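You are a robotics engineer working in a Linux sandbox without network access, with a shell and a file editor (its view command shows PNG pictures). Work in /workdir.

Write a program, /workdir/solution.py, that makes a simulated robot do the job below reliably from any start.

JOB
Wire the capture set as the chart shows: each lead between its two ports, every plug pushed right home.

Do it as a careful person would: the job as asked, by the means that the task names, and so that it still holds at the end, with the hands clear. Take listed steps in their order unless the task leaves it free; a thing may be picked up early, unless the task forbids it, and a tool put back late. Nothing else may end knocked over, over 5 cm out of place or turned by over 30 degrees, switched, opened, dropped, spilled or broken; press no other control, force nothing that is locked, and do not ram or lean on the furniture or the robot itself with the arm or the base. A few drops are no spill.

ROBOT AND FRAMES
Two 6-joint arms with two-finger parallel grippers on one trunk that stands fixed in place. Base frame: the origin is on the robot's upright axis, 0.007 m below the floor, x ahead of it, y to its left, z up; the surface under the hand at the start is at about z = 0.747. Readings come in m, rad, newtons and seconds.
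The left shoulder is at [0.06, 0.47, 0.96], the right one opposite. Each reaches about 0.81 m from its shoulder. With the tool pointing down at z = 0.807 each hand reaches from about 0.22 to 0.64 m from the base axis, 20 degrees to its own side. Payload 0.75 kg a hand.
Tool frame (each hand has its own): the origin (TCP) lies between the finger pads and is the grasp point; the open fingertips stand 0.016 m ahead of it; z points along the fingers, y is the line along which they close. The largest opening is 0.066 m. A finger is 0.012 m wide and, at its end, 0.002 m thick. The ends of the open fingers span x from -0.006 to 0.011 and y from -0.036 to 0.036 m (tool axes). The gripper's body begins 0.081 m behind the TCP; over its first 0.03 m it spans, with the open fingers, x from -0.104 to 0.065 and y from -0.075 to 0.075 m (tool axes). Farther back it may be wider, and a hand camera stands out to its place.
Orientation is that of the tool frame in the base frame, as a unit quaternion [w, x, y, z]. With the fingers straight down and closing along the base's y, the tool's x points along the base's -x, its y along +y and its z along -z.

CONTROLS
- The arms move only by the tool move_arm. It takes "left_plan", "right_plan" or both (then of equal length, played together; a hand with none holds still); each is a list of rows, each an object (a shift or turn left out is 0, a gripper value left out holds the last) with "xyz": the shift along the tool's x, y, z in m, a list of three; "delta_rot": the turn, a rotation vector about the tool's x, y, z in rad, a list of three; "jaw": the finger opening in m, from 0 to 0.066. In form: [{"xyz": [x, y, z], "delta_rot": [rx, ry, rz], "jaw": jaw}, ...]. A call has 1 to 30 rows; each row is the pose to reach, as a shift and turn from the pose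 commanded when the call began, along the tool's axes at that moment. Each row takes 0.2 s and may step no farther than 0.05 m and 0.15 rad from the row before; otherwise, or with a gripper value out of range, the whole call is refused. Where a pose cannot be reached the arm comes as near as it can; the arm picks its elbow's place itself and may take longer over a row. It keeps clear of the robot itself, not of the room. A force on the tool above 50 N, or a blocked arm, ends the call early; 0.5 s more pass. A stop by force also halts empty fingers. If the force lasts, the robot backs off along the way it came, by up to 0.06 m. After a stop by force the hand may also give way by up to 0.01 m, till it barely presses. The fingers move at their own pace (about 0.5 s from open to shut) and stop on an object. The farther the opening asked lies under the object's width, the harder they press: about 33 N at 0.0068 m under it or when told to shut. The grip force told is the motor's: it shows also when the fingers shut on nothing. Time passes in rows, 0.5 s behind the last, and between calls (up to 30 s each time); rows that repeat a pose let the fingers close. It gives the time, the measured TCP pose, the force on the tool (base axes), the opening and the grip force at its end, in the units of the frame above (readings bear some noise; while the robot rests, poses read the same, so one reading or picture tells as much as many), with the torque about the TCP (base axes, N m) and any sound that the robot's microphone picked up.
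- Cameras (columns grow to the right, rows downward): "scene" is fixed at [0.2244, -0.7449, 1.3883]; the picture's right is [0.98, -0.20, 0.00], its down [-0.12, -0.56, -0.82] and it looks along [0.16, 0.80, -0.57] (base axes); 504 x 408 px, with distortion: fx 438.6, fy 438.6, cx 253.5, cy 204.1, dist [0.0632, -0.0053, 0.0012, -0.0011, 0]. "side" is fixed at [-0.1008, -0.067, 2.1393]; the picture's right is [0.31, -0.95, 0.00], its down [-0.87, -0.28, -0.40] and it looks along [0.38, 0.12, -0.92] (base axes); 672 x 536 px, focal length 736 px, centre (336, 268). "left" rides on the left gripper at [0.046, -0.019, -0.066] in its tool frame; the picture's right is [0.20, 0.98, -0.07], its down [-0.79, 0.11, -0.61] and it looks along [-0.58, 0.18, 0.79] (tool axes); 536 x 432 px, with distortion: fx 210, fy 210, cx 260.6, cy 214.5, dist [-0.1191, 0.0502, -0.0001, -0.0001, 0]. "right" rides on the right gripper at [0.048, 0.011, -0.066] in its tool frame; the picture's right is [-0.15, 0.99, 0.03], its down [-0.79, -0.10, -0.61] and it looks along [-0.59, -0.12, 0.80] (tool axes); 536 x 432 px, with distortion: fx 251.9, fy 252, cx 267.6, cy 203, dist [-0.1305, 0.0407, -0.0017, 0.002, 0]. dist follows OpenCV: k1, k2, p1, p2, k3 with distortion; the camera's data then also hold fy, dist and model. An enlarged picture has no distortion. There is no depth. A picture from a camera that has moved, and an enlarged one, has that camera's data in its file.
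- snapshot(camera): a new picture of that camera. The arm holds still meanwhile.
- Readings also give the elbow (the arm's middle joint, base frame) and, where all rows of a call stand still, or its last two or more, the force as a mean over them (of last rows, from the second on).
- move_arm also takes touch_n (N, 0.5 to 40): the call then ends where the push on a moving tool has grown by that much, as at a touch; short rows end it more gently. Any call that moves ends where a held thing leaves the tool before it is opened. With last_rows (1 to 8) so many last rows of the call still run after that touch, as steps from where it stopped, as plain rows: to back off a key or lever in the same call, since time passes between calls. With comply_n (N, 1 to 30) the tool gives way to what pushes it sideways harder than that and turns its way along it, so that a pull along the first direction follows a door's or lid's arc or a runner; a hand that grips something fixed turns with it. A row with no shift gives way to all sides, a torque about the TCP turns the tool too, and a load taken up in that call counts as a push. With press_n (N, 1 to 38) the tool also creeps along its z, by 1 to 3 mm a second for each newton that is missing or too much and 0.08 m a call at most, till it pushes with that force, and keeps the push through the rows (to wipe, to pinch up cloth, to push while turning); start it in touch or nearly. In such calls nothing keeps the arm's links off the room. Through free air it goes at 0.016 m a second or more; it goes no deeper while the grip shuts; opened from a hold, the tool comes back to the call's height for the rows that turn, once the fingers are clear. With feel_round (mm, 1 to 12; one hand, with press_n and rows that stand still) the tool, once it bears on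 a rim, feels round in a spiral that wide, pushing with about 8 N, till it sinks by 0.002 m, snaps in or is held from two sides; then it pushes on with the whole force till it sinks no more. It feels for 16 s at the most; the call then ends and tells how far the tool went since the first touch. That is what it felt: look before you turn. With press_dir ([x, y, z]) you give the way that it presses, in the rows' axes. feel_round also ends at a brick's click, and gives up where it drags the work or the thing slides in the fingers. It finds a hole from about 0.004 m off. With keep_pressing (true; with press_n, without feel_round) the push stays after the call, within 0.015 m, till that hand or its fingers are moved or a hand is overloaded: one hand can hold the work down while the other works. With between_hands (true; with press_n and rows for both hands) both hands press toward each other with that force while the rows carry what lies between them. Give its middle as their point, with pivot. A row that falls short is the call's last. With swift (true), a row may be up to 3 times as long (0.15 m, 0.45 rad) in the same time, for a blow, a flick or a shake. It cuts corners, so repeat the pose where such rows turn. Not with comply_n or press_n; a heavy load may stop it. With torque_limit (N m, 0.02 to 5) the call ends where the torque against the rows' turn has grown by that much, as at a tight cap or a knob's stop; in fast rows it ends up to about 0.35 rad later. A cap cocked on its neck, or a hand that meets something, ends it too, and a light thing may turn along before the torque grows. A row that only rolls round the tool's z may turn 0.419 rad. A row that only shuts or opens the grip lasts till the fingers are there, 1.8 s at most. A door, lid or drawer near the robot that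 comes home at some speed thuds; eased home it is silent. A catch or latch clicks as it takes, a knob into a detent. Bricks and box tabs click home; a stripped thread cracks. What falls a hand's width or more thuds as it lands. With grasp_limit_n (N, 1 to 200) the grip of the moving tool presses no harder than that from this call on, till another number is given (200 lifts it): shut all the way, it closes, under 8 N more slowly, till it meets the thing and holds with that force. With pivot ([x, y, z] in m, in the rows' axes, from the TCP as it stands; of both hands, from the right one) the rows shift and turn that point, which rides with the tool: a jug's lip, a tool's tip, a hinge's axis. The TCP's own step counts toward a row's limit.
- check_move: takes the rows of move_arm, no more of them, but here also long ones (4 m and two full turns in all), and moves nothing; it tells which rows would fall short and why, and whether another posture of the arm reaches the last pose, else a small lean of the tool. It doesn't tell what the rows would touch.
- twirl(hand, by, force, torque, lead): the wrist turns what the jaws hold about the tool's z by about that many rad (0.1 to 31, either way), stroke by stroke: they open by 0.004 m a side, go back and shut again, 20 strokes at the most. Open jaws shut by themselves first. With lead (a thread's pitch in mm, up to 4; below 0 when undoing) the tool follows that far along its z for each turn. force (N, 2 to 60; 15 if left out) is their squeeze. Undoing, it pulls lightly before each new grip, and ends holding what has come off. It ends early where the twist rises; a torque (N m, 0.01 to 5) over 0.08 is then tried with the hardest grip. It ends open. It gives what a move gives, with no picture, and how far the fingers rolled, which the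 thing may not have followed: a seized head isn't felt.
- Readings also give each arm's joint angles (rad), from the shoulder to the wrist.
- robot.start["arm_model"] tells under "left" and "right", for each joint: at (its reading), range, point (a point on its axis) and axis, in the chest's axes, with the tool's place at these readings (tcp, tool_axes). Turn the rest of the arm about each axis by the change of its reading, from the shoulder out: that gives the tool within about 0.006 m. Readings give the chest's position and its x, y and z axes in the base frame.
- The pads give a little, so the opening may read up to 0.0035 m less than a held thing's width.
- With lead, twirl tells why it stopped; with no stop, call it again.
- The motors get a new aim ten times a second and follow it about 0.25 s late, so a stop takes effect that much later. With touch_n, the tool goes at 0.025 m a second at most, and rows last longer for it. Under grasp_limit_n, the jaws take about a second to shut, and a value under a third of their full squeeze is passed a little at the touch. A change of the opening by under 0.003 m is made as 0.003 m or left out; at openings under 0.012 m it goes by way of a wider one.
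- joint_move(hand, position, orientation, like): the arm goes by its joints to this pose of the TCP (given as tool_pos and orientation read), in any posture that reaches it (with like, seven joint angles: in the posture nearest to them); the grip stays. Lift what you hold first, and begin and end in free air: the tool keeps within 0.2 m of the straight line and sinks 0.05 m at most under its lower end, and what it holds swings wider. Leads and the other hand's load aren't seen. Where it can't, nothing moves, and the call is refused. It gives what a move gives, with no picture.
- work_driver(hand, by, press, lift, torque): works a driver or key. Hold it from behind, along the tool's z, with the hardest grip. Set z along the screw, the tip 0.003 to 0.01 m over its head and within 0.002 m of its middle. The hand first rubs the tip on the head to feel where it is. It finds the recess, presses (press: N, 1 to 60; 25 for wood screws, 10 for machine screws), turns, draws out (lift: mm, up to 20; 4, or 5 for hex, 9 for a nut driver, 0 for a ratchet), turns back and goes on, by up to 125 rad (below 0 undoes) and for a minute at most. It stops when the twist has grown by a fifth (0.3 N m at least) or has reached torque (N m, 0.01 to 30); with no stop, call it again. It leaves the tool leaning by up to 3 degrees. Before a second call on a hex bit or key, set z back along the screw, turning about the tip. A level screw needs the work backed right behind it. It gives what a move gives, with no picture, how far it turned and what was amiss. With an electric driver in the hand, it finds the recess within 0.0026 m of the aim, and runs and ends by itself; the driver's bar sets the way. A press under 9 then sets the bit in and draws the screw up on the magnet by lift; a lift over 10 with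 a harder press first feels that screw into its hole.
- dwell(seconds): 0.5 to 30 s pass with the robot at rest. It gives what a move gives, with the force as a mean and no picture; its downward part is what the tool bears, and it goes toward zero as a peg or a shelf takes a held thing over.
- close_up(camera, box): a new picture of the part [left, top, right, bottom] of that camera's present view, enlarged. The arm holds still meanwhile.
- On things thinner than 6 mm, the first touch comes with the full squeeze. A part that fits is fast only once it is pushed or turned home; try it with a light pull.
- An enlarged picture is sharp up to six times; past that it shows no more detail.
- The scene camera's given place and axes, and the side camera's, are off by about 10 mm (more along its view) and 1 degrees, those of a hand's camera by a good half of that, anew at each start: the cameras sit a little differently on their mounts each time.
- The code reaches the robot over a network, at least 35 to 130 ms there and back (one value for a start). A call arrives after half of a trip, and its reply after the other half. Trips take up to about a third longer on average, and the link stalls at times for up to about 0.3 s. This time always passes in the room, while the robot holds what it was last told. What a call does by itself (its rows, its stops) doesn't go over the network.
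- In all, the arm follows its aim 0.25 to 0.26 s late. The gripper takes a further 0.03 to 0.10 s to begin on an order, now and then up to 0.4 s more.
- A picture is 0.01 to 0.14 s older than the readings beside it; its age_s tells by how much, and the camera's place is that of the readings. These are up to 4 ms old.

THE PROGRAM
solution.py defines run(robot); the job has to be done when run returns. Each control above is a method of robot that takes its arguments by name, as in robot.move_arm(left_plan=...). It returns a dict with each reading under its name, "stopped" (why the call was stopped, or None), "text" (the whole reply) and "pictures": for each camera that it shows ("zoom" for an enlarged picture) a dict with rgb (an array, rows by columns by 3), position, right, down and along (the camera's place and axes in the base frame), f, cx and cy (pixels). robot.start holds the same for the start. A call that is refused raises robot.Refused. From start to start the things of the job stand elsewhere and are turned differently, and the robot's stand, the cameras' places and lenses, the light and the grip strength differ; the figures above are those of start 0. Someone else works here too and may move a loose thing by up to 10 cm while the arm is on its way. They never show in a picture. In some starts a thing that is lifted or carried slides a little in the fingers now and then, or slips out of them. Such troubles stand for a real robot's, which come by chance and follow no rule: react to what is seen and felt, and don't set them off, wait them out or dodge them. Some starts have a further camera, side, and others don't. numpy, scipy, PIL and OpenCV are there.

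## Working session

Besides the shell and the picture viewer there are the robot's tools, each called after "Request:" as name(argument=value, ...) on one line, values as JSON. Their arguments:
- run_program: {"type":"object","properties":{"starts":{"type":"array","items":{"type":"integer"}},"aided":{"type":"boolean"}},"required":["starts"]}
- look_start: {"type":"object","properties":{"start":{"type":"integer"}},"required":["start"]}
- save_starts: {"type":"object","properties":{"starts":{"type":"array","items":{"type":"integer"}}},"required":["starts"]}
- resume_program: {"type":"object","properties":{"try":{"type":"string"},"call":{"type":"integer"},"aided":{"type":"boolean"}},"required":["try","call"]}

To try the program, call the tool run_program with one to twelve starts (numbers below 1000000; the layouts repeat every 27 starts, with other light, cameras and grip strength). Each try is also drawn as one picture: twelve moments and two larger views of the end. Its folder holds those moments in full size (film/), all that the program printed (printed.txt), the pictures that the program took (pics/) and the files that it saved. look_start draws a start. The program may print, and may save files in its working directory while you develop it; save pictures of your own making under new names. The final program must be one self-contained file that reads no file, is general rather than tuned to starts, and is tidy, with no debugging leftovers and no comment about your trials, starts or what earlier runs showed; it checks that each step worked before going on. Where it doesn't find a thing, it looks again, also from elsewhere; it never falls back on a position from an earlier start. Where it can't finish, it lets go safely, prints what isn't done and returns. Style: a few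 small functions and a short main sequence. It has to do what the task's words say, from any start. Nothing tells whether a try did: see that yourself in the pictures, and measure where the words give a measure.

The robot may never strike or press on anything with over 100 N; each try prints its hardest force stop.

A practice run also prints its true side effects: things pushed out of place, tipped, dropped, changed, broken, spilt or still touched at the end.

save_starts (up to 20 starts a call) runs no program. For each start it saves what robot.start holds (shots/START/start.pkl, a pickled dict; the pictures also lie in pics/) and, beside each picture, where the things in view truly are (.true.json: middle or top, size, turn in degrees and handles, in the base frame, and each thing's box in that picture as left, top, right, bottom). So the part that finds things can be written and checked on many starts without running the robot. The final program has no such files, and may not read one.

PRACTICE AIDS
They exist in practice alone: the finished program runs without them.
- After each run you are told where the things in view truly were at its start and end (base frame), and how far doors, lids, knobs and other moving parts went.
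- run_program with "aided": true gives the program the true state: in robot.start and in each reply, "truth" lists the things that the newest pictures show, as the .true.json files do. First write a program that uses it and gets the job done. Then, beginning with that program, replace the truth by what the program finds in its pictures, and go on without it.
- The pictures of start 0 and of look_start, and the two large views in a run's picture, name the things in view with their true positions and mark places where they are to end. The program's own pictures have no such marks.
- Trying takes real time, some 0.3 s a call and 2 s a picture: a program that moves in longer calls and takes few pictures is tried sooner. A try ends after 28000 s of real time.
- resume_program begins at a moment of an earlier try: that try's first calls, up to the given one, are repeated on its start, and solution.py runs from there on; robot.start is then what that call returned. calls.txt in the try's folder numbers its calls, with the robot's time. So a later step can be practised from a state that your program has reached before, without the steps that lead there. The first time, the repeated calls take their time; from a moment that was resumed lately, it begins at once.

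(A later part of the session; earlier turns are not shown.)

```bash
cd /workdir/dev; cat parts/30_row* parts/35_calib* parts/40_plug*
```

```text
# ---------------------------------------------------------------- the row of boxes

Port = namedtuple("Port", "kind along on_dark")                 # along: m to the left of TRACK, to within some percent
PORTS = {
    "CHARGE": Port("C", 0.391, False), "LOW": Port("A", 0.271, True), "MAIN": Port("barrel", 0.201, True),
    "POWER": Port("barrel", 0.104, True), "DISK": Port("A", 0.052, True), "TRACK": Port("A", 0.0, True),
    "LINK": Port("net", -0.052, True), "WEB": Port("net", -0.141, False), "DATA": Port("net", -0.197, False),
    "SYNC": Port("C", -0.314, True)}
HOLES = {"A": (0.0136, 0.006), "C": (0.0098, 0.004), "net": (0.0136, 0.0098), "barrel": (0.007, 0.007)}
PLATE = (0.026, 0.02)
PORT_HEIGHT = 0.032

# A plug's frame has its origin in the middle of the body, x towards the nose and z up.
Shape = namedtuple("Shape", "length width height rounding nose")
SHAPES = {"A": Shape(0.027, 0.017, 0.0097, 0.0018, 0.008), "C": Shape(0.0238, 0.013, 0.009, 0.0018, 0.0065),
          "net": Shape(0.025, 0.015, 0.013, 0.0018, 0.0115), "barrel": Shape(0.027, 0.0114, 0.0114, 0.0057, 0.009)}


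def on_face(cell, across, up):
    """A grid on a box's face, so many cells to either side, in a frame whose x leads into the box."""
    return grid([0], np.arange(-across, across + 1), np.arange(-up, up + 1))[0] * cell


def port_likeness(view, pose, port, cell, reach, soften):
    """Points of the face within reach (across, up) of the pose, and how much each looks like this port's middle."""
    half, more = (np.array([0.017, 0.0125]) / cell).astype(int), (np.array(reach) / cell).astype(int)
    offset = np.abs(on_face(cell, *half)[..., 1:])
    shade = np.float32((offset < np.array(PLATE) / 2).all(-1) | (not port.on_dark))
    shade[norm(offset / HOLES[port.kind], 2 if port.kind == "barrel" else np.inf, axis=-1) < 0.5] = -0.2
    seen = lookup(view.grey, view.pixels(place(pose, on_face(cell, *(half + more)))))
    scores = cv2.matchTemplate(blur(np.nan_to_num(seen), 0.8), blur(shade, 0.8 + soften / cell), cv2.TM_CCOEFF_NORMED)
    hidden = ndimage.maximum_filter(np.isnan(seen), (half * 1.7).astype(int))[half[0]:-half[0], half[1]:-half[1]]
    return place(pose, on_face(cell, *more)), scores * ~hidden


def find_row(view):
    """The pose of the row of ports that fits this view best, or None."""
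    marks = {}
    for port in {port._replace(along=0) for port in PORTS.values()}:
        marks[port] = np.zeros(view.grey.shape, np.float32)
        for distance in 0.14 * 1.2 ** np.arange(7):
            pose = frame((view.pose[0, 3] + distance, view.pose[1, 3], 0.77))
            points, scores = port_likeness(view, pose, port, 0.001, (0.35, 0.08), 0.0008)
            u, v = view.pixels(points[scores > 0.7]).astype(int).T
            np.maximum.at(marks[port], (v, u), scores[scores > 0.7] - 0.65)
    rolls_yaws = grid(np.arange(-0.15, 0.151, 0.015), [0], np.arange(-0.4, 0.41, 0.02)).reshape(-1, 3)
    ways = Rotation.from_rotvec(rolls_yaws).apply([0, 1, 0])
    near = {port: blur(ndimage.maximum_filter(mark, 11), 3) for port, mark in marks.items()}
    best, row = 0.6, None
    for anchor in PORTS.values():
        mark = marks[anchor._replace(along=0)]
        for v, u in np.argwhere((mark > 0.15) & (mark == ndimage.maximum_filter(mark, 15))):
            ray = np.r_[([u, v] - view.centre) / view.focal, 1]
            origins = place(view.pose, np.outer(0.12 * 1.012 ** np.arange(130), ray))[:, None] - ways * anchor.along
            i, j = np.nonzero((np.abs(origins - [0.53, 0.02, 0.77]) < [0.15, 0.2, 0.08]).all(-1))
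            votes = sum(lookup(near[port._replace(along=0)], view.pixels(origins[i, j] + ways[j] * port.along), 0)
                        for port in PORTS.values())
            if len(votes) and votes.max() > best:
                k = votes.argmax()
                best, row = votes[k], frame(origins[i[k], j[k]], rolls_yaws[j[k]])
    return row


def spot_port(view, pose, port, reach):
    """The pixel of a port's middle, sought within reach of this pose; None if it doesn't show."""
    eye = place(inv(pose), view.pose[:3, 3])
    grain = norm(eye) ** 2 / abs(eye[0]) / view.focal
    if grain > 0.003:
        return None
    points, scores = port_likeness(view, pose, port, 0.0004, (reach, reach), 0.5 * grain)
    i, j = np.unravel_index(scores.argmax(), scores.shape)
    around = np.s_[max(i - 2, 0):i + 3, max(j - 2, 0):j + 3]
    if scores[i, j] < 0.8 or np.count_nonzero(scores[around]) < 25:
        return None
    weights = np.exp((scores[around] - scores[i, j]) / np.ptp(scores[around]) * 8)
    return view.pixels(np.average(points[around].reshape(-1, 3), 0, weights.ravel()))


class Bench:
    """The ports' places and the arms' calibration, fitted together to all sightings of ports."""

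    def __init__(self, arms):
        self.arms, self.sightings = arms, []
        joints, camera = [0.02, 0.007, 0.007, 0.05, 0.025, 0.05], [0.007] * 3 + [0.01] * 3
        self.spread = np.r_[joints, camera, joints, camera,
                            0.1, 0.1, 0.05, 0.2, 0.03,                      # the row's place, turn and length
                            np.tile([0.0005, 0.001, 0.0005], len(PORTS)),
                            0.04]                                           # the size of all things with USB-C
        self.state = np.zeros(len(self.spread))
        self.row, self.spots = self.layout(self.state)

    @staticmethod
    def layout(state):
        row = frame(state[24:27] + [0.54, 0.02, 0.77], UP * state[27])
        along = np.outer([port.along for port in PORTS.values()], [0, 1 + state[28], 0])
        grown = np.outer([port.kind == "C" for port in PORTS.values()], [-0.04, 0, PORT_HEIGHT]) * state[-1]
        return row, place(row, along + grown + state[29:-1].reshape(-1, 3))

    @property
    def table(self):
        return self.row[2, 3] - PORT_HEIGHT

    def port(self, name):
        """A port's frame: its origin in the mouth, its x the way in."""
        return frame(self.spots[list(PORTS).index(name)], turn_of(self.row))

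    def shape(self, name):
        """The shape of the plug that fits this port."""
        kind = PORTS[name].kind
        return Shape(*np.multiply(SHAPES[kind], 1 + self.state[-1] * (kind == "C")))

    def seat(self, name):
        """The pose of a plug that is home in this port."""
        return self.port(name) @ frame((-self.shape(name).length / 2, 0, 0))

    def misses(self, state):
        spots, out = self.layout(state)[1], []
        for arm, own in zip(self.arms, state[:24].reshape(2, 12)):
            mount = arm.told_mount @ frame(own[6:9], own[9:])
            if arm.tips_seen is not None:
                out.append((place(mount, arm.tips_seen) - TIP_CORNERS.mean(0)) / 0.0002)
            for view, which, pixels in self.sightings:
                if view.arm is arm:
                    camera = arm.chain.pose(view.read + own[:6]) @ mount
                    sigma = 0.3 + 0.0003 * view.focal / norm(spots[which] - view.pose[:3, 3], axis=1, keepdims=True)
                    out.append(((view.pixels(spots[which], camera) - pixels) / sigma).ravel())
        return np.concatenate(out)

    def learn(self, view, reach=0.012, row=None):
        """Take in the ports that this view shows; gives their names."""
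        found = {}
        for name, port in PORTS.items():
            pixel = spot_port(view, self.port(name) if row is None else row @ frame((0, port.along, 0)), port, reach)
            if pixel is not None:
                found[name] = pixel
        if found:
            self.sightings.append((view, [list(PORTS).index(name) for name in found], np.array(list(found.values()))))
            self.state = solve(self.misses, self.spread, self.state, 1 if row is None else 4)
            self.row, self.spots = self.layout(self.state)
            for arm, own in zip(self.arms, self.state[:24].reshape(2, 12)):
                arm.offsets, arm.mount = own[:6], arm.told_mount @ frame(own[6:9], own[9:])
        return list(found)


def overlook(arm, bench):
    """Where a hand is out of the way and has its half of the table in view."""
    y = 0.06 + 0.24 * arm.side
    return tool_at((np.interp(y, *bench.spots[::-1, 1::-1].T) - 0.205, y, 1.15), 5)


def retire(arm, bench):
    arm.swing(overlook(arm, bench), OPEN)
    if not arm.in_step:
        arm.get_in_step()


def first_reachable(arm, poses):
    return next((pose for pose in poses if arm.reaches(pose)), None)


def tilts_near(tilt):
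    return sorted(range(-10, 45, 5), key=lambda other: abs(other - tilt))


def get_bearings(arm, bench):
    """Find the fingers and the row of ports with this arm's camera, from further places if need be."""
    places = [(0.33, 0.04 + y * arm.side) for y in (0.17, 0.11, 0.23, 0.28, 0.14)]
    for x, y in places:
        arm.swing(tool_at((x + 0.02, y, 0.87)), OPEN)
        arm.find_fingers(arm.look_at(place(arm.pose, (0, 0, 0.01)), 0.045))
        if arm.tips_seen is not None:
            break
    else:
        raise Trouble(f"the {arm.name} camera doesn't show the fingers")
    good = 0
    for (x, y), (z, tilt) in zip(places, itertools.cycle([(0.92, 35), (0.88, 20)])):
        arm.swing(first_reachable(arm, (tool_at((x, y, z), t) for t in tilts_near(tilt))))
        view = arm.look()
        row = find_row(view)
        good += row is not None and len(bench.learn(view, 0.015, row)) >= 3
        if good == 2:
            return
    raise Trouble(f"the {arm.name} camera doesn't show the ports")


def calibrate(arm, bench):
    """Look at the ports on this arm's side from all round, and from where a plug will go in."""
    get_bearings(arm, bench)
    names = [name for name in PORTS if bench.port(name)[1, 3] * arm.side > -0.03][::-arm.side]
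    slants = itertools.cycle([(35, 25, 12), (0, -25, 12), (35, -25, -12), (0, 25, -12)])
    far = [(name, (-0.1, 0, 0.065), *slant) for name, slant in zip(names, slants)]
    near = [(name, (-0.035, 0, 0.014), 20, 0, 0) for name in names[::-1]]
    aside = [(names[-1], (-0.035, y, 0.02), 20, 0, 0) for y in (-0.065, 0.065)]
    for name, offset, tilt, yaw, roll in far + aside + near:
        turned = bench.port(name) @ frame(turn=UP * np.radians(yaw))
        pose = first_reachable(arm, (turned @ tool_at(offset, t, 0, roll) for t in tilts_near(tilt)))
        if pose is not None:
            arm.swing(moved(pose, (-0.015, 0, 0.015)))
            arm.swing(pose)
            view = arm.look() if yaw else arm.look_at(bench.port(name)[:3, 3], 0.035)
            bench.learn(view, 0.02 if yaw else 0.008)
    arm.swing(moved(arm.pose, (-0.02, 0, 0.06)))


# ---------------------------------------------------------------- finding plugs

CHART = {"white": ("CHARGE", "LOW"), "black": ("MAIN", "POWER"), "orange": ("TRACK", "SYNC"), "blue": ("LINK", "DATA")}
COLOUR = {name: colour for colour, names in CHART.items() for name in names}
PARTNER = {one: other for names in CHART.values() for one, other in (names, names[::-1])}
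ORDER = ["CHARGE", "TRACK", "LOW", "POWER", "MAIN", "LINK", "DATA", "SYNC"]     # where nothing speaks for another
Plug = namedtuple("Plug", "colour shape pose fit")
CELL = 0.001


def side_of(port):
    """1 for the left one of a lead's two ports, -1 for the right one."""
    return np.sign(PORTS[port].along - PORTS[PARTNER[port]].along)


def silhouette(shape, eyes):
    """Segments round a plug's body and boot as they show from each of these places in its frame."""
    half, strokes = np.array(shape[:3]) / 2, []
    for axis, count, radius in ((0, 12, shape.rounding), (1, 6, 0.0018), (2, 1, 0.0018)):
        end = np.eye(3)[axis] * half * (0.8 if axis == 0 else 1.1 - 1.4 * shape.rounding / shape.height)
        inner = (half - radius) * (end == 0)
        strokes.append(pieces([*-end, *inner, radius], [*end, *inner, radius], count))
    strokes.append(pieces([-half[0] - 0.004, 0, 0, 0, 0, 0, 0.0032], [-half[0] - 0.016, 0, 0, 0, 0, 0, 0.002], 7))
    strokes = np.concatenate(strokes + [stroke[:, ::-1] for stroke in strokes])
    spine, inner, radius = strokes[..., :3], strokes[..., 3:6], strokes[..., 6:]
    outward = unit(np.cross(eyes[:, None] - spine[:, 0], spine[:, 1] - spine[:, 0]))[:, :, None]
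    return spine + np.sign(outward) * inner + radius * outward


def unlike(rgb, colour):
    """A picture that is dark where things have this colour, by about 1 against the table."""
    red, green, blue = np.moveaxis(np.log(rgb + 8), -1, 0)
    return {"orange": (green + blue) / 2 - red, "blue": red - blue,
            "black": 1.3 * np.maximum(red, blue), "white": -2 * np.minimum(red, blue)}[colour]


def fit_plug(view, plug, reach):
    """The plug where its outline fits the view best, within reach (shifts, then turns, in its frame) of its pose."""
    view = view.around(plug.pose[:3, 3], 0.035 + max(reach[:3]))
    image, camera = unlike(blur(view.rgb, 2), plug.colour), inv(plug.pose) @ view.pose

    def score(tries):
        turns, which = np.unique(tries[:, 3:], axis=0, return_inverse=True)
        axes = Rotation.from_rotvec(turns).as_matrix()
        segments = np.einsum("nij,nskj->nski", axes, silhouette(plug.shape, camera[:3, 3] @ axes))
        ends = view.pixels(segments[which.ravel()] + tries[:, None, None, :3], camera)
        return np.tanh(3 * edge_steps(image, ends, 4)).mean(1)

    best, fit = search(score, reach, [0.0012] * 3 + [0.1] * 3)
    return plug._replace(pose=plug.pose @ frame(best[:3], best[3:]), fit=fit)


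def closed(mask, size):
    return cv2.morphologyEx(np.float32(mask), cv2.MORPH_CLOSE, cv2.getStructuringElement(cv2.MORPH_ELLIPSE, (size, size)))


def colour_masks(rgb):
    """Where a map of the table shows each lead's colour."""
    masks, unseen = {}, np.isnan(rgb[..., 0])
    filled = blur(rgb[tuple(ndimage.distance_transform_edt(unseen, return_indices=True)[1])], 0.7)
    for colour, depth in {"white": 0.28, "black": 0.65, "orange": 0.4, "blue": 0.4}.items():
        image = np.nan_to_num(unlike(filled, colour))
        image = np.uint8(np.clip((image - np.median(image)) * 40 + 128, 0, 255))
        masks[colour] = (image + 40 * depth < cv2.medianBlur(image, 41)) & ~unseen
    return masks


def without_specks(mask):
    """Only the long runs of a mask, which shadows and glints are not."""
    labels = ndimage.label(cv2.dilate(mask, np.ones((11, 11))))[0]
    long = [0] + [np.hypot(*labels[box].shape) > 70 for box in ndimage.find_objects(labels)]
    return mask * np.float32(long)[labels]


def trace(points, start):
    """The longest way from the start through these points, over small gaps, in steps of a millimetre."""
    nodes = np.r_[[start], points]
    hops = norm(nodes[:, None] - nodes, axis=2)
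    allowed = hops < 0.035
    allowed[0, np.argsort(hops[0])[:5]] = True
    ways, before = dijkstra(np.maximum(hops, 3 * hops - 0.008) * allowed, indices=0, return_predecessors=True)
    chain = [np.where(np.isfinite(ways), ways, 0).argmax()]
    while chain[0]:
        chain.insert(0, before[chain[0]])
    lengths = np.r_[0, np.cumsum(hops[chain[:-1], chain[1:]])]
    return np.transpose([np.interp(np.arange(0, lengths[-1] + CELL, CELL), lengths, axis) for axis in nodes[chain].T])


def apart(one, other):
    return norm((one - other)[:3, 3])


class Survey:
    """What lies on the table in front of the boxes: the loose plugs by their ports, and a map of each lead."""

    def __init__(self, bench, empty):
        self.bench, self.empty, self.found, self.plugs, self.leads = bench, empty, [], {}, {}
        self.origin = bench.row @ frame((-0.25, -0.395, 0.004 - PORT_HEIGHT))
        self.points = place(self.origin, grid(np.arange(244), np.arange(975), [0])[:, :, 0] * CELL)
        self.masks = {colour: np.zeros(self.points.shape[:2], np.float32) for colour in CHART}
        self.nearest = np.full(self.points.shape[:2], 3.0)
        self.seats = [bench.seat(name) for name in COLOUR if name not in empty]

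    def add(self, view):
        """Seek plugs in this view, and draw the leads from it where it is among the closest so far."""
        rgb = lookup(view.rgb, view.pixels(self.points))
        for seat in self.seats:
            rgb[view.off_line(self.points, seat[:3, 3]) < 0.017] = np.nan
        distance = norm(self.points - view.pose[:3, 3], axis=2)
        distance[np.isnan(blur(rgb[..., 0], 1))] = 9
        gain, self.nearest = self.nearest - distance, np.minimum(self.nearest, distance)
        for colour, mask in colour_masks(rgb).items():
            self.masks[colour] = np.maximum(self.masks[colour] * (gain < 0.025), mask * (gain > -0.025))
            self.leads[colour] = without_specks(self.masks[colour])
            bulk = blur(closed(mask, 11), 5)
            peaks = (bulk > 0.5) & (bulk == ndimage.maximum_filter(bulk, 25))
            for point in self.points[-8:12:-1][peaks[-8:12:-1]][:8]:            # not at the boxes' feet or the table's edge
                self.seek(view, colour, point)
        self.plugs = {name: plug for colour in CHART for name, plug in self.match(colour) if plug}

    def seek(self, view, colour, point):
        """Note the loose plugs that may lie near this point; one that shows in front of its port is not among them."""
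        ports = CHART[colour]
        for shape in {self.bench.shape(name) for name in ports if name in self.empty}:
            guess = Plug(colour, shape, frame(point + UP * (shape.height / 2 - 0.004)), 0)
            plug = fit_plug(view, guess, (0.008, 0.008, 0, 0, 0, np.pi))
            if plug.fit > 0.5 and all(view.off_line(plug.pose[:3, 3], self.bench.seat(name)[:3, 3]) > 0.024 for name in ports):
                self.found.append(plug)

    def match(self, colour):
        """This lead's empty ports, each with its plug or None; of two plugs alike, the one at its left end goes left."""
        def merit(plugs):
            seen = [(name, plug) for name, plug in zip(names, plugs) if plug]
            if len(seen) == 2 and apart(plugs[0].pose, plugs[1].pose) < 0.016:
                return 0
            return sum(plug.fit + 0.01 * side_of(name) * (plug.pose[1, 3] - middle) for name, plug in seen)

        names = [name for name in CHART[colour] if name in self.empty]
        middle = np.average(self.points[..., 1], weights=self.leads[colour] + 1e-9)
        choices = [[None] + [plug for plug in self.found if plug[:2] == (colour, self.bench.shape(name))] for name in names]
        return zip(names, max(itertools.product(*choices), key=merit))

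    def cover(self, points, colour):
        """How far the lead of this colour covers these points."""
        return lookup(self.leads[colour], place(inv(self.origin), points)[..., 1::-1] / CELL, 0)

    def clutter(self, points, colour):
        """How far leads of other colours, and plugs in their ports, take up these points."""
        return (sum(self.cover(points, other) for other in CHART if other != colour)
                + sum(norm((points - seat[:3, 3])[..., :2], axis=-1) < 0.022 for seat in self.seats))

    def course(self, port):
        """Points at each millimetre of this port's lead, from its plug on, even if that is hidden."""
        points, other = self.points[::2, ::2][self.leads[COLOUR[port]][::2, ::2] > 0], PARTNER[port]
        if port in self.plugs:
            return trace(points, self.plugs[port].pose[:3, 3])
        if not len(points):
            return points
        far_end = self.plugs[other].pose if other in self.plugs else self.bench.seat(other)
        return trace(points, points[norm(points - far_end[:3, 3], axis=1).argmin()])[::-1]

    def crossings(self, port):
        """The leads that lie on this port's lead, each with the millimetres from the plug to where it first does."""
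        course = self.course(port)
        hidden = self.cover(course, COLOUR[port]) < 0.3
        under = {other: np.flatnonzero(hidden & (self.cover(course, other) > 0.7)) for other in CHART}
        return {other: places[0] for other, places in under.items() if len(places) > 1}


def look_over(bench, empty):
    """Survey the table from above, and from further places while a plug is missing."""
    survey = Survey(bench, empty)
    for shift, tilt in (((0, 0, 0), 0), ((-0.02, 0.05, -0.08), -8), ((0, -0.05, -0.12), 10)):
        for arm in bench.arms:
            if tilt:
                arm.swing(moved(overlook(arm, bench), shift) @ frame(turn=(0, -np.radians(tilt), 0)))
            x, y, _ = arm.pose[:3, 3]
            for side in (-0.15, 0.15):
                survey.add(arm.look_at((x + 0.08, y + side, bench.table), 0.17))
            if tilt:
                retire(arm, bench)
        if len(survey.plugs) == len(empty):
            break
    return survey
```

```bash
cd /workdir/dev; cat parts/45_plan*; cat rec.py; cat none.py; cat sm.py; cat lg.py
```

```text
# ---------------------------------------------------------------- choosing a move

Move = namedtuple("Move", "arm plug port hold spot")            # spot: where the plug is laid; None for into its port
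LIFT = 0.05
TABLE = grid(np.arange(-0.225, -0.05, 0.01), np.arange(-0.33, 0.441, 0.01), [0]).reshape(-1, 3)     # in the row's frame
CORD = Shape(0.02, 0.0045, 0.0045, 0.00225, 0)                  # a piece of cord is handled as a thin plug


def hold_for(shape, tilt, along=0.0):
    """The tool in a plug's frame: the fingertips beside the plug, level with its underside."""
    tips = place(leaning(tilt), TIP_CORNERS)
    return moved(leaning(tilt), (along - tips[:, 0].mean(), 0, -shape.height / 2 - tips[:, 2].min()))


def jaw_for(shape):
    return shape.width + 0.013


def clears_boxes(bench, tool):
    """Whether the half-open hand keeps off the boxes and the chart behind them."""
    fingers = [finger_outline(0.032, length) for length in np.arange(0.01, 0.1, 0.005)]
    body = [(0.065, 0.045, -0.05), (0.065, 0.075, -0.081), (-0.104, 0.075, -0.081), (-0.104, 0.075, -0.12)]
    points = np.vstack([*fingers, body])
    x, _, z = place(inv(bench.row) @ tool, np.r_[points, points * [1, -1, 1]]).T
    return np.all(x < np.where(z < 0.04, -0.001, 0.055 + 0.35 * z))


def lifted(bench, tool):
    """The pose above this one, and back from the boxes, that a carry starts or ends in."""
    near = max(0, place(inv(bench.row), tool[:3, 3])[0] + 0.06)
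    return moved(tool, UP * LIFT - bench.row[:3, 0] * near)


def can_pick(arm, bench, tool):
    return (tool[1, 3] * arm.side > -0.05 and clears_boxes(bench, moved(tool, (0.005, 0, 0)))
            and arm.reaches(tool) and arm.reaches(lifted(bench, tool)))


def can_plug(arm, bench, port, hold, spare=0.0):
    seat = bench.seat(port) @ frame((spare, 0, 0))
    return (clears_boxes(bench, seat @ hold)
            and all(arm.reaches(seat @ frame(shift) @ hold) for shift in ((spare - 0.002, 0, 0), (-0.04 - 5 * spare, 0, 0.01))))


def plugging_holds(bench, plug, port, along=0.0):
    """The arms and holds with which the plug can be pushed into its port, the handiest first."""
    middle = (plug.pose + bench.port(port))[1, 3]
    holds = []
    for tilt, arm in itertools.product(tilts_near(20), sorted(bench.arms, key=lambda arm: -arm.side * middle)):
        further_back = (hold_for(plug.shape, tilt, x) for x in np.arange(along, -0.0051, -0.002))
        holds += [(arm, hold) for hold in further_back if can_plug(arm, bench, port, hold, 0.0025)][:1]
    return holds


def finger_patch(plug, along):
    """Points of the table under and between the open fingertips."""
    half = jaw_for(plug.shape) / 2 + 0.003
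    return place(plug.pose, grid(along + np.arange(-0.008, 0.0081, 0.001), np.arange(-half, half, 0.001), [0]).reshape(-1, 3))


def roomiest(survey, plug):
    """Where along the plug the fingers have most room, and how much of it other leads take up."""
    places = np.arange(-0.004, 0.0021, 0.002)
    crowds = np.array([survey.clutter(finger_patch(plug, along), plug.colour).mean() for along in places])
    best = np.argmin(crowds + 3 * np.abs(places))
    return places[best], crowds[best]


def crowding(survey, port, poses):
    """How much other leads and plugs would hem in this port's plug, for each of these poses."""
    patch = grid(np.arange(-0.04, 0.028, 0.002), np.arange(-0.024, 0.025, 0.002), [0]).reshape(-1, 3)
    others = [plug.pose for name, plug in survey.plugs.items() if name != port]
    return np.array([0.4 * np.sqrt(survey.clutter(place(pose, patch), COLOUR[port]).mean())
                     + sum(apart(pose, other) < 0.04 for other in others) for pose in poses])


def within_slack(survey, port, plug, behind=0):
    """The points of the table that this plug, or this piece so many millimetres behind it, gets to on a slack lead."""
    points = place(survey.bench.row, TABLE + UP * (plug.shape.height / 2 - PORT_HEIGHT))
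    anchor = survey.bench.seat(PARTNER[port])
    slack = max((len(survey.course(port)) - behind) * CELL - 0.1, apart(plug.pose, anchor) - 0.03)
    return points if PARTNER[port] in survey.empty else points[norm(points - anchor[:3, 3], axis=1) < slack]


def doorstep(bench, port):
    return place(bench.port(port), (-0.08, 0, 0.005 - PORT_HEIGHT))


def handy_spots(survey, plug, port):
    """Spots from which the plug can go to its port, even if its lead turns it when it is let go."""
    bench, holds = survey.bench, plugging_holds(survey.bench, plug, port)[:4]
    points = within_slack(survey, port, plug)
    spots = np.array([facing(point, bench.row[:3, 0]) for point in points])
    ranks = np.argsort(crowding(survey, port, spots) + norm(points - doorstep(bench, port), axis=1))
    for turn, spot in itertools.product((0.6, 0.35, 0.1), spots[ranks[:250:3]]):
        if all(any(can_pick(arm, bench, spot @ frame(turn=UP * yaw) @ hold) for arm, hold in holds) for yaw in (turn, -turn)):
            yield spot


def drawing_spots(survey, port, piece, behind):
    """Spots for this piece of cord that draw its plug after it, into the open and towards its port."""
    bench, end, start = survey.bench, survey.course(port)[0], piece.pose[:3, 3]
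    spots = []
    for point in within_slack(survey, port, piece, behind):
        way, drawn = unit(end - point), norm(end - point) - norm(end - start)
        plug = facing(end - drawn * way, way)
        if drawn > 0.025 and norm(point - start) < 0.13 and way @ piece.pose[:3, 0] > 0.3:
            swept = np.linspace(0, point - start, 8)[:, None] + finger_patch(piece, 0)[::3]
            off_table = place(inv(bench.row), plug[:3, 3])[0] < -0.185
            spots.append((crowding(survey, port, [plug])[0] + 2 * survey.clutter(swept, piece.colour).mean() + off_table
                          + norm(plug[:3, 3] - doorstep(bench, port)) - 0.06 * way @ bench.row[:3, 0], facing(point, way)))
    return [spot for _, spot in sorted(spots, key=lambda pair: pair[0])[:30]]


def move_to(bench, plug, port, spots, along=0.0):
    """A way to take the plug to the first possible of these spots, or there with half the turn; or None."""
    tilts = sorted(range(-40, 45, 5), key=lambda tilt: abs(tilt - 15))
    holds = [(arm, frame(turn=UP * flip) @ hold_for(plug.shape, tilt, along * np.cos(flip)))
             for flip, tilt, arm in itertools.product((0, np.pi), tilts, bench.arms)]
    holds = [(arm, hold) for arm, hold in holds if can_pick(arm, bench, plug.pose @ hold)]
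    for spot in spots if holds else ():
        for part, (arm, hold) in itertools.product((0, 0.5), holds):
            turned = spot @ frame(turn=UP * part * heading(inv(spot) @ plug.pose))
            if can_pick(arm, bench, turned @ hold):
                return Move(arm, plug, port, hold, turned)
    return None


def move_by_plug(survey, port):
    """A move that takes this port's plug into the port, or else to where it is handier; or None."""
    if port not in survey.plugs:
        return None
    bench, plug = survey.bench, survey.plugs[port]
    along = roomiest(survey, plug)[0]
    for arm, hold in plugging_holds(bench, plug, port, along):
        if can_pick(arm, bench, plug.pose @ hold):
            return Move(arm, plug, port, hold, None)
    return move_to(bench, plug, port, handy_spots(survey, plug, port), along)


def move_by_cord(survey, port):
    """A move that draws this port's plug out by its cord, from beyond the leads that lie on that; or None."""
    course, covered = survey.course(port), [mm for mm in survey.crossings(port).values() if mm < 120]
    lowered = course - UP * (0.004 - CORD.height / 2)
    cord = {mm: Plug(COLOUR[port], CORD, facing(lowered[mm], course[mm - 8] - course[mm + 8]), 0)
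            for mm in range(35, min(len(course) - 8, 180), 10)
            if all(norm(course[mm] - seat[:3, 3]) > 0.05 for seat in survey.seats)}
    for mm in sorted(cord, key=lambda mm: mm + 3000 * roomiest(survey, cord[mm])[1] + 100 * (mm < max(covered, default=0))):
        if move := move_to(survey.bench, cord[mm], port, drawing_spots(survey, port, cord[mm], mm)):
            return move
    return None


def hemmed_in(survey, port):
    return port not in survey.plugs or roomiest(survey, survey.plugs[port])[1] > 0.03


def would_hook(survey, port):
    """Whether this plug's way leads over a lead that lies on its own, and would drag its other plug into that."""
    if port not in survey.plugs or PARTNER[port] not in survey.empty:
        return False
    way = np.linspace(survey.plugs[port].pose[:3, 3], doorstep(survey.bench, port), 400)
    return norm(way[-1] - way[0]) > 0.1 and any(survey.cover(way, other).any() for other in survey.crossings(port))


def awkwardness(survey, port):
    """How much speaks against filling this port now: the plug would pass its lead's other end, or a loose lead lies on it."""
    other_end = survey.course(PARTNER[port])[:1] if PARTNER[port] in survey.empty else []
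    passes = any(side_of(port) * (doorstep(survey.bench, port) - end)[1] < 0.02 for end in other_end)
    under_loose = any(set(CHART[other]) <= set(survey.empty) for other in survey.crossings(port))
    return ORDER.index(port) + 20 * passes + 1.5 * under_loose


def choose_move(survey, tried):
    """The move to make now, or None. Its kind is noted for its port; after three of a kind the other has its turn."""
    for port in sorted(survey.empty, key=lambda port: awkwardness(survey, port) + 3 * max(len(tried[port]) - 5, 0)):
        kinds = [move_by_plug, move_by_cord]
        if hemmed_in(survey, port) or would_hook(survey, port):
            kinds.reverse()
        if tried[port][-3:] == kinds[:1] * 3:
            kinds.reverse()
        for kind in kinds:
            if move := kind(survey, port):
                tried[port].append(kind)
                return move
    return None


import pickle, time
np.set_printoptions(precision=1,suppress=True,linewidth=200)
_log=[]
def log(*a):
    if not _log: _log.append(open('log.txt','w'))
    print(*a,file=_log[0],flush=True)
class Rec:
    """dev only: records every call"""
    def __init__(s,robot):
        s._r=robot; s.start=robot.start; s.Refused=robot.Refused; s.f=open('calls.pkl','wb'); pickle.dump(robot.start,s.f); s.n=0; s.truth=robot.start.get('truth')
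    def __getattr__(s,name):
        def call(**kw):
            r=getattr(s._r,name)(**kw); s.n+=1
            if r.get('truth'): s.truth=r['truth']
            lite=dict(r); lite['pictures']={k:{a:b for a,b in p.items() if a!='rgb'} for k,p in r['pictures'].items()}
            pickle.dump((name,kw,lite),s.f); s.f.flush()
            if name not in('close_up','snapshot'):
                extra=[l for l in r['text'].split('\n') if not l.startswith(('left_','right_','chest','clock','stops so far','head pan')) and 'joints allow' not in l]
                if extra: log('   [%d]'%s.n,extra)
            return r
        return call
def tru(arm,plug):
    """truth relative to a plug estimate: mm along/across/up, yaw, tilt"""
    T=[t for t in (arm.robot.truth or []) if t['name']==plug.colour+' plug']
    if not T: return ''
    sh=plug.shape; c=plug.pose@frame(((sh.nose-0.012)/2,0,0))
    t=min(T,key=lambda t:norm(t['centre']-c[:3,3]))
    return 'T%s a%.0f t%d'%(place(inv(c),np.array(t['centre']))*1000,(t['yaw']+90-np.degrees(heading(c))+180)%360-180,t['tilt']-90)
def tipat(arm,seat,hold,plug):
    tip=np.array([plug.shape.length/2+plug.shape.nose,0,0]); p=arm.pose@inv(hold)
    return '%s F%s %s'%((place(inv(seat)@p,tip)-tip)*1000,np.round(arm.force@seat[:3,:3]).astype(int),tru(arm,plug._replace(pose=p)))
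def verdict(robot,bench):
    for a in bench.arms: a.look_at(place(bench.row,(-0.07,0.04+0.2*a.side,0)),0.18)
    return 'END %d'%robot.n
def keep_state(bench):
    pickle.dump((bench.state,[a.tips_seen for a in bench.arms]),open('state.pkl','wb'))
    return 'cal C%.3f %s sd %.2f'%(bench.state[-1],{tuple(t['size']) for t in bench.arms[0].robot.truth or [] if t['name']=='white plug' and t['size'][2]<.045},bench.misses(bench.state).std())
def report(survey,move):
    pairs=survey.plugs; B=survey.bench; arms=B.arms
    im=np.full(survey.nearest.shape+(3,),120,np.uint8); im[survey.nearest>2]=(90,60,90)
    for c,v in (('black',0),('white',255),('orange',(0,120,255)),('blue',(255,60,0))): im[survey.leads[c]>0]=v
    for p in pairs.values():
        a,b=(place(inv(survey.origin)@p.pose,np.array([[0,0,0],[0.025,0,0]]))[:,1::-1]/CELL).astype(int)
        cv2.line(im,tuple(map(int,a)),tuple(map(int,b)),(0,0,255) if move and p.fit==move.plug.fit else (0,255,0),2)
    if move and move.spot is not None:
        a,b=(place(inv(survey.origin),np.array([move.plug.pose[:3,3],move.spot[:3,3]]))[:,1::-1]/CELL).astype(int)
        cv2.arrowedLine(im,tuple(map(int,a)),tuple(map(int,b)),(255,0,255),2)
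    im=im[::-1,::-1].copy()
    cv2.imwrite('map%04d.png'%arms[0].robot.n,im)
    return '== %d '%arms[0].robot.n+(' '.join(map(str,(move.port,move.arm.name,round(np.degrees(np.arcsin(move.hold[0,2]))),move.plug.pose[:2,3]*1000,round(np.degrees(heading(move.plug.pose))),'' if move.spot is None else '%s%s'%('DRAW' if move.plug.shape==CORD else 'STAGE',(move.spot-move.plug.pose)[:2,3]*1000),'c%.2f'%roomiest(survey,move.plug)[1]))) if move else 'None')+' | '+' '.join('%s %.2f/%.1f%s'%(n[:2],p.fit,awkwardness(survey,n),''.join('<%s%d'%(c[:3],k) for c,k in survey.crossings(n).items())) for n,p in pairs.items())
def zoom(robot,cam,point,half):
    p=robot.snapshot(camera=cam)['pictures'][cam]; l=place(inv(camera_pose(p)),np.array(point,float))
    K=np.array([[p['f'],0,p['cx']],[0,p['f'],p['cy']],[0,0,1]]); m=cv2.projectPoints(l[None],np.zeros(3),np.zeros(3),K,np.array(p.get('dist',np.zeros(5)),float))[0].ravel()
    robot.close_up(camera=cam,box=[int(v) for v in (*(m-half),*(m+half))])
def keep_side(view,arm,plug,hold):
    v=view.around(arm.pose[:3,3],0.055)
    pickle.dump((v.rgb.astype('float16'),v.pose,v.focal,v.centre,arm.pose,arm.width,plug.colour,tuple(plug.shape),hold,[t for t in (arm.robot.truth or []) if t['name']==plug.colour+' plug']),open('side%04d.pkl'%arm.robot.n,'wb'))
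    return ''

# one line per move
import sys,re,glob
for d in sum((sorted(glob.glob('/workdir/runs/'+a+('' if 'start' in a else '_*')),key=lambda s:int(s.split('start')[-1])) for a in sys.argv[1:] if a!='all'),[]):
    print('#',d.split('/')[-1]); cur=[]; out=[]
    for l in open(d+'/log.txt'):
        l=re.sub(r'\[ ','[',re.sub(' +',' ',l.rstrip()))
        if 'head pan' in l: continue
        if l.startswith('=='):
            cur=[re.sub(r'\.\d*| c0.00','',l.split('|')[0][3:].replace(' c0.00','').replace('c0.','c')).replace('left','L').replace('right','R').strip()]; out.append(cur)
        elif l.startswith(' end'):
            m=re.match(r' end \((.*?)\) (\w+) \[(\S+)',l); cur.append('%s%s@%s'%('+' if m[2]=='True' else '-',m[1].replace(',','').replace(' ',''),m[3])+('' if m[2]=='True' or ' t' not in l else l[l.rindex(' t'):].strip()))
        elif l.startswith(' lay'): cur.append('lay')
        elif 'snap' in l and 'pop' not in l and 'stop' not in l: pass
        elif l.startswith(' home?'):
            m=re.match(r' home\? \w+ \d+ (\S+) \[(\S+)',l)
            if float(m[1])<.5 or abs(float(m[2]))>4: cur.append('home%s/%s'%(m[1],m[2]))
        elif re.match(r' (TROUBLE|\[|!)',l): cur.append(l.strip()[:70])
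    clean=0
    for c in out:
        if len(c)==2 and c[1][0]=='+' and 'all' not in sys.argv: print(c[0].split()[1][:2]+c[1].split('@')[0].split(',')[0],end=' '); clean=1
        else: print(('\n' if clean else '')+'  '+' '.join(c)[:260]); clean=0
    if clean: print()
# usage: lg.py run [first last] [full]
import sys,re
from replay import rundir
a,b=(int(sys.argv[2]),int(sys.argv[3])) if len(sys.argv)>3 else (0,1e9); full=sys.argv[-1]=='full'; n=0
for l in open(rundir(sys.argv[1])+'/log.txt'):
    if l.startswith('=='): n=int(l.split()[1]); l=l if full else l.split('|')[0]
    if a<=n<=b and (full or not re.match(r"  (in|aim)|fingers|cal|.*heard: snap|.*head pan",l)): print(re.sub(r'\[ ','[',re.sub(' +',' ',l.rstrip()))[:130])
```

```bash
cd /workdir/dev; ls -d parts_v6; python3 sm.py 023
```

```text
parts_v6
# 023_start0
CH+9 TR+24 LO+12 
  207 POWER L 15 [368 343] -12 DRAW[-24 -125] lay
  226 POWER L 15 [510 75] -58 DRAW[-75 94] TROUBLE the black lead isn't where it was 229
PO+15 MA+12 LI+15 DA+12 SY+6 
  410 None
# 023_start2
CH+9 TR+12 LO+12 
  208 POWER L 15 [371 278] 9 DRAW[-12 -122] lay
PO+15 MA+12 LI+15 
  336 DATA R 20 [338 -288] -75 -12@-13.5t-1 [380] ['stopped in row 4 (right hand): the force on the tool passed it -24@-3.5t-1 lay
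  398 DATA R 20 [416 -197] -18 -12@-14.1t-1 -12@-13.8t0 +21@-0.5
SY+12 
  491 None
# 023_start3
TR+6 CH+6 LO+9 PO+15 
  235 MAIN L 15 [319 290] -2 DRAW[-24 -40 ] lay
MA+9 LI+9 DA+9 SY+12 
  384 None
# 023_start5
CH+15 TR+24 
  176 LOW L 20 [440 190] -68 -24@2.t-6 -24@9.3t-6 lay
LO+12 PO+24 MA+21 LI+15 
  386 DATA R 20 [394 -167] -39 [414] ['stopped in row 4 (right hand): the force on the tool passed it -24@-1.9t0 lay
  435 DATA R 20 [443 -146] -14 -24@-1.7t0 +18@0.
SY+9 
  524 None
# 023_start6
CH+9 
  132 TRACK L 20 [462 69] -16 -15@-3.2t-1 [173] ['stopped in row 4 (left hand): the force on the tool passed its -21@-1.8t-2 lay
  197 TRACK L 15 [367 48] -21 DRAW[-52 -62 ] lay
  215 TRACK L 20 [378 8] 10 [243] ['stopped in row 4 (left hand): the force on the tool passed its -21@-3.t-2 lay
  259 TRACK L 15 [366 34] -6 DRAW[-53 -58] lay
  277 TRACK L 20 [369 2] 17 [302] ['stopped in row 4 (left hand): the force on the tool passed its -18@-4.3t-3 lay
  324 TRACK L 15 [376 33] -13 DRAW[-43 -59] lay
LO+12 
  378 POWER L 15 [364 385] -40 DRAW[45 53] lay
  396 POWER L 15 [408 427] -78 DRAW[-84 50] lay
PO+15 
  451 TRACK L 20 [381 -12] 4 [479] ['stopped in row 3 (left hand): the force on the tool passed its -21@-3.t-2 lay
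MA+15 
  540 LINK R 20 [439 -93] -26 -24@-2.8t0 -21@-6.1t0 +12@-1.9
  621 TRACK L 15 [369 30] -8 DRAW[9 90] lay
SY+6 
  674 DATA R 20 [375 -196] -40 -24@-5.3t0 -24@-7.6t-2 -12@-16.t-1 lay
  754 DATA R 20 [411 -173 ] -23 -21@-5.4t0 +15@-1.6
  808 TRACK L 20 [420 41] 42 [836] ['heard: snap', 'stopped in row 4 (left hand): the force on the  +21@-1.8
  844 None
# 023_start8
CH+9 TR+15 LO+12 
  209 POWER L 15 [345 305] 28 DRAW[-24 -124] lay
PO+15 MA+15 LI+12 DA+12 SY+9 
  399 None
# 023_start9
CH+6 
  139 TRACK L 20 [403 117] 2 -24@-4.t0 +21@-1.6
LO+12 
  238 POWER L 15 [303 318 ] 17 DRAW[-36 -123] lay
PO+12 
  290 MAIN L 15 [290 323] 91 DRAW[66 -108] lay
MA+12 LI+12 DA+9 SY+9 
  442 None
# 023_start10
CH+6 TR+9 PO+9 LO+6 MA+9 
  266 LINK R 15 [421 -167] 16 STAGE[4 198] lay
LI+9 DA+9 
  356 SYNC R 20 [435 -86] -2 c01 TROUBLE the lead holds the plug back 371
SY+6 
  408 None
# 023_start11
  99 TRACK L 30 [502 39] -21 [123] ['stopped in row 4 (left hand): the force on the tool passed its -15@1.1t5 lay home0.77/-7.5
TR+21 
  181 CHARGE L 20 [486 244] -14 lay
CH+9 PO+21 
  273 LOW L 20 [454 140] -64 [301] ['stopped in row 6 (left hand): the force on the tool passed its -24@-1.2t-6 lay
LO+12 MA+21 LI+15 DA+24 
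  471 SYNC R 15 [390 -157] -8 DRAW[-63 -52] lay
SY+9 
  518 None
# 023_start14
CH+9 TR+18 LO+15 
  213 POWER L 10 [339 358] -23 DRAW[-3 44] lay
  231 POWER L 10 [349 394] -39 DRAW[-51 -111] lay
  250 POWER L 15 [331 301] 25 DRAW[18 -127] lay
PO+15 MA+15 
  344 LINK R 20 [412 -206] -26 -24@0.4t0 +12@2.2
DA+18 
  442 SYNC R 15 [415 -179] 9 DRAW[-55 -56] lay
SY+12 
  490 None
```

```bash
cd /workdir/dev; ls ../runs | tail -12; cat ex.py; cat exp6.py
```

```text
022_start11
022_start7
023_start0
023_start10
023_start11
023_start14
023_start2
023_start3
023_start5
023_start6
023_start8
023_start9
import sys,re,glob,collections
tot=collections.defaultdict(list)
for d in sorted(glob.glob('/workdir/runs/'+sys.argv[1]+'_*')):
    h=collections.defaultdict(lambda:collections.defaultdict(list))
    for l in open(d+'/log.txt'):
        w=l.split()
        if w[0]=='==': key=w[2][:2]+w[3][0]
        if w[0]=='end': h[key][w[1]].append(w[2] if w[4]=='True' else 'x'+l.split('[')[1].split()[0]); tot[w[1]].append(w[4]=='True')
    for k,v in h.items(): print(d.split('start')[1],k,' '.join(a+':'+','.join(b) for a,b in sorted(v.items())))
print({k:(sum(v),len(v)) for k,v in sorted(tot.items())})
def press2(self, force, ahead, sides=((0,0,0),)*2):
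    jacobian = self.chain.forward(self.q)[1]
    step = self.chain.angles(moved(self.pose, unit(force) * 0.0015), self.q, False) - self.q
    lead = self.lag.mean(0) + np.tanh(step / 0.0005) * (self.lag[1] - self.lag[0]) / 2
    self.send([self.read + step*ahead/0.0015 + lead + jacobian[:3].T @ (force+side) / STIFFNESS for side in np.array(sides)])
def push2(arm, seat, hold, plug, kind):
    tip, snaps, gaps, force, tr = np.array([plug.shape.length / 2 + plug.shape.nose, 0, 0]), arm.snaps, [1], 0, []
    for k in range(14):
        way = tip - place(inv(seat) @ arm.pose @ inv(hold), tip)
        gaps.append(way[0])
        log('  in', (force,), tipat(arm, seat, hold, plug))
        if arm.snaps > snaps or gaps[-1] < -0.004 or norm(arm.force) > 43 or not arm.in_step or k==11: break
        force=min(force+(5 if kind=='H' else 3),21)
        side=np.r_[0,np.clip(3000 * way[1:], -force / 3, force / 3)]
        a=np.arange(8)*np.pi/4
        sides={'E':np.c_[a*0,-arm.side*np.cos(a),0.7*np.sin(a)]*0.5,'F':np.outer([-1,-1,1,1,0],[0,0.6*arm.side,0]),'G':np.outer([1,1],[0,0.35*arm.side,0]),
               'H':np.zeros((2,3)),'I':np.outer([-1,-1,1,1,0],[0,0,0.4])}[kind]*force
        with suppress(Trouble):
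            press2(arm, seat[:3, 0]*force, 0.003 if kind=='H' else 0.0015, (sides+side)@seat[:3,:3].T)
    log('  end', kind, k, force, arm.snaps > snaps, tipat(arm, seat, hold, plug))
    arm.relax()
    return int(tipat(arm, seat, hold, plug).split(' t')[-1]), gaps[-1]
def wire(bench, home):
    kinds=list('EFGHIEFGHI')
    global plug_in
    def plug_in(arm, seat, hold, plug):
        while todo:
            nose_in(arm, seat @ frame((-plug.shape.nose, 0, 0)), hold, plug.shape)
            pops=arm.pops; snaps=arm.snaps
            t,gap=push2(arm, seat, hold, plug, todo.pop(0))
            for f in (6,10,14,18,22):
                if arm.pops>pops or arm.snaps==snaps: break
                press2(arm,-f*seat[:3,0],0.0005)
            for f in (5,7,7,9,9): press2(arm,-f*seat[:3,0],0.0015,np.outer([-1,-1,1,1,0],seat[:3,1]*4))
            arm.move(seat @ frame((-0.04, 0, 0)) @ hold)
            t=int(tipat(arm, seat, hold, plug).split(' t')[-1])
            if abs(t)>3 or gap<-0.003 or not arm.in_step: break
        return False
    for port in ('LINK','TRACK'):
        todo=list(kinds)
        for _ in range(7):
            if not todo: break
            survey = look_over(bench, ORDER); move=move_by_plug(survey,port) or move_by_cord(survey,port)
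            log(report(survey, move))
            try: carry_out(survey, move)
            except Trouble as t:
                log(' TROUBLE',t); let_go(move.arm,bench)
            retire(move.arm,bench)
```

```bash
cd /workdir/dev; python3 lg.py 023_start6 132 132 full; python3 lg.py 023_start6 215 215 full; python3 lg.py 023_start6 808 808 full; cat replay.py
```

```text
== 132 TRACK left 20 [462. 69.2] -16 c0.00 | LO 0.94/2.0 MA 0.69/24.0<whi14 PO 0.95/3.0<whi69 TR 0.89/1.0 SY 0.87/7.0 LI 0.90/6.5<
 hover 135 0.93 [-0.3 -0.5] T[-2.5 -8.4 0.8] a-2 t0
 grip -1.1 [1.3 0. 0. ] T[-2.7 -8. 0.8] a-1 t0
 held T[-4.8 -7.3 0.4] a-1 t0
 aim [-1.6 1.1 -1.6]
 aim [0.3 -0.5 0.4]
 in (3,) [-8. -1.3 -0.4] F[-9 8 4] T[-5.1 -8.3 1. ] a-1 t0
 in (6,) [-6.8 -0.7 -0.3] F[-12 10 -1] T[-5.3 -8.8 0.8] a-1 t-1
 in (9,) [-5.2 -0.2 -0.3] F[-16 9 1] T[-5. -8.3 0.9] a-1 t0
 in (12,) [-4.3 0. -0.3] F[-21 12 -1] T[-5.8 -8.7 0.9] a-1 t-1
 in (15,) [-3.7 -0.2 -0.2] F[-21 10 1] T[-5.5 -8.2 1. ] a-1 t-1
 in (18,) [-3.2 -0.1 -0.7] F[-37 20 2] T[-6. -9. 1.5] a-1 t-1
 end (15,) False [-3.2 -0.1 -0.7] F[-37 20 2] T[-6. -9. 1.5] a-1 t-1
 aim [0.7 0.5 -0.3]
 aim [-0.3 -0.9 0.1]
 in (3,) [-8.3 -0.2 -0. ] F[-10 9 1] T[-4.9 -8.4 0.9] a-1 t0
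 in (6,) [-6.1 -0. -1.1] F[-11 7 0] T[-5.1 -8.4 1. ] a-1 t-2
 in (9,) [-4.1 -0.1 -1.4] F[-5 0 -2] T[-5.1 -8.1 1.4] a-1 t-2
 in (12,) [-3.6 -0.1 -1.4] F[-17 7 -2] T[-5.5 -9.1 1.5] a-1 t-2
 in (15,) [-2.1 -0.1 -1.3] F[-22 10 -2] T[-5. -9. 0.6] a-1 t-2
 in (18,) [-2. -0.1 -1.4] F[-22 6 -5] T[-5.1 -8.9 0.8] a-1 t-2
 in (21,) [-1.8 -0.2 -1.3] F[-31 14 -1] T[-5.3 -8.7 0.9] a-1 t-2
 [173] ['stopped in row 4 (left hand): the force on the tool passed its limit at 50 N (the readings are from after the stop); the 
 in (21,) [-1.8 -0.2 -1.3] F[-1 1 5] T[-5.3 -8.5 1. ] a-2 t-2
 end (21,) False [-1.8 -0.2 -1.3] F[-1 1 5] T[-5.3 -8.5 1. ] a-2 t-2
 lay down [428.8 25. ]
== 215 TRACK left 20 [378.7 8.8] 10 c0.00 | LO 0.94/2.0 MA 0.68/24.0<whi14 PO 0.95/3.0<whi69 TR 0.91/1.0 SY 0.88/7.0 LI 0.90/6.5<o
 hover 218 0.94 [0. -0.5] T[-6.6 -3.8 0.8] a-1 t0
 grip -1.1 [-1.3 0. 1.7] T[-8.2 -4. 2.8] a-1 t0
 held T[-6. -7.9 1.8] a-1 t0
 aim [0.2 -0. 0.3]
 aim [-1.1 -0.8 -1.4]
 aim [0.5 -0.3 -0.6]
 in (3,) [-7.2 0.7 -0.5] F[-10 10 1] T[-6.2 -8.3 1.9] a-1 t0
 in (6,) [-5. -0.3 -1.2] F[1 -5 4] T[-6.1 -9. 2.7] a-1 t-2
 in (9,) [-4.6 0. -1.2] F[-18 12 -1] T[-5.6 -8.3 2.9] a-1 t-2
 in (12,) [-3.8 -0.3 -1.1] F[-22 14 -3] T[-6.3 -8. 2.9] a-1 t-2
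 in (15,) [-3.3 -0.3 -1.1] F[-15 1 -3] T[-5.8 -8.9 2.2] a-1 t-2
 in (18,) [-3.2 -0.2 -1.1] F[-21 5 -4] T[-5.9 -8.8 2.4] a-1 t-2
 in (21,) [-3. -0.2 -1.1] F[-22 2 -1] T[-6.2 -8.6 2.6] a-1 t-2
 [243] ['stopped in row 4 (left hand): the force on the tool passed its limit at 50 N (the readings are from after the stop); the 
 in (21,) [-3. -0.5 -1. ] F[-2 1 6] T[-6.2 -8. 3.6] a-1 t-2
 end (21,) False [-3. -0.5 -1. ] F[-2 1 6] T[-6.2 -8. 3.6] a-1 t-2
 lay down [428.8 25. ]
== 808 TRACK left 20 [420.9 41.1] 42 c0.00 | TR 0.90/1.0
 hover 811 0.94 [-3. 1.7] T[-7.1 -0.1 0.8] a-2 t0
 grip -1.1 [3.2 0. -0.1] T[-6.4 -0.6 0.8] a-1 t0
 held T[-3.6 -8. 0.4] a-0 t0
 aim [0.5 1.4 -0.4]
 aim [0.1 -1.9 0.7]
 aim [-0.9 0.1 0.7]
 in (3,) [-9.4 -1.5 -0.6] F[-15 13 5] T[-3.6 -8.9 1. ] a-0 t0
 in (6,) [-7.1 -0.5 -0.8] F[-9 5 6] T[-3.9 -9. 1.3] a-1 t0
 in (9,) [-6.1 -0.2 -0.5] F[-16 8 0] T[-4. -8.4 1.1] a-0 t0
 in (12,) [-4. -0.2 -0.6] F[-15 4 -1] T[-4.1 -8.4 0.4] a-1 t1
 in (15,) [-2.5 -0.1 -0.4] F[-24 11 -1] T[-3.5 -9.3 0.4] a-1 t1
 in (18,) [-2.1 -0.2 -0.5] F[-28 12 2] T[-3.8 -9.2 1.6] a-1 t1
 in (21,) [-1.7 0. -0.7] F[-21 0 8] T[-4.2 -9.3 2. ] a-1 t0
 [836] ['heard: snap', 'stopped in row 4 (left hand): the force on the tool passed its limit at 50 N (the readings are from after 
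 in (21,) [-1.8 -0.1 -0.3] F[-2 2 5] T[-4.2 -9. 1.6] a-0 t0
 end (21,) True [-1.8 -0.1 -0.3] F[-2 2 5] T[-4.2 -9. 1.6] a-0 t0
 home? TRACK 843 0.94 [-1.2 0.6] T[-4.9 -9.4 0.7] a-1 t0
import pickle,glob,cv2,numpy as np
def rundir(k):
    if isinstance(k,int): return sorted(glob.glob('/workdir/runs/*'))[k]
    return sorted(glob.glob('/workdir/runs/'+k))[-1]
def calls(d):
    f=open(d+'/calls.pkl','rb'); start=pickle.load(f); L=[]
    pics=sorted((p for p in glob.glob(d+'/pics/*.png') if not p.split('/')[-1].startswith('000_')),key=lambda p:int(p.split('/')[-1].split('_')[0])); k=0
    while True:
        try: c=pickle.load(f)
        except Exception: break
        for p in c[2]['pictures'].values(): p['file']=pics[k] if k<len(pics) else None; k+=1
        L.append(c)
    return start,L
def withrgb(r):
    r=dict(r); r['pictures']={k:dict(p,rgb=cv2.imread(p['file'])[...,::-1].copy()) for k,p in r['pictures'].items()}; return r
class End(BaseException): pass
class Replay:
    """Feeds the recorded replies back. loose: moves jump to the state before the next picture."""
    class Refused(Exception): pass
    def __init__(s,d,loose=True): s.start,s.L=calls(d); s.n=0; s.loose=loose; s.last=s.start; s.truth=s.start.get('truth')
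    def __getattr__(s,name):
        def call(**kw):
            if s.n>=len(s.L): raise End()
            if s.L[s.n][0]!=name:
                if not s.loose: raise End()
                if name!='close_up': return s.last
                while s.L[s.n][0]!=name:
                    s.last=s.L[s.n][2]; s.n+=1
                    if s.n>=len(s.L): raise End()
            r=s.L[s.n][2]; s.n+=1
            if 'clock' in r: s.last=r
            if r.get('truth') and r['pictures']: s.truth=r['truth']
            return withrgb(r)
        return call
```

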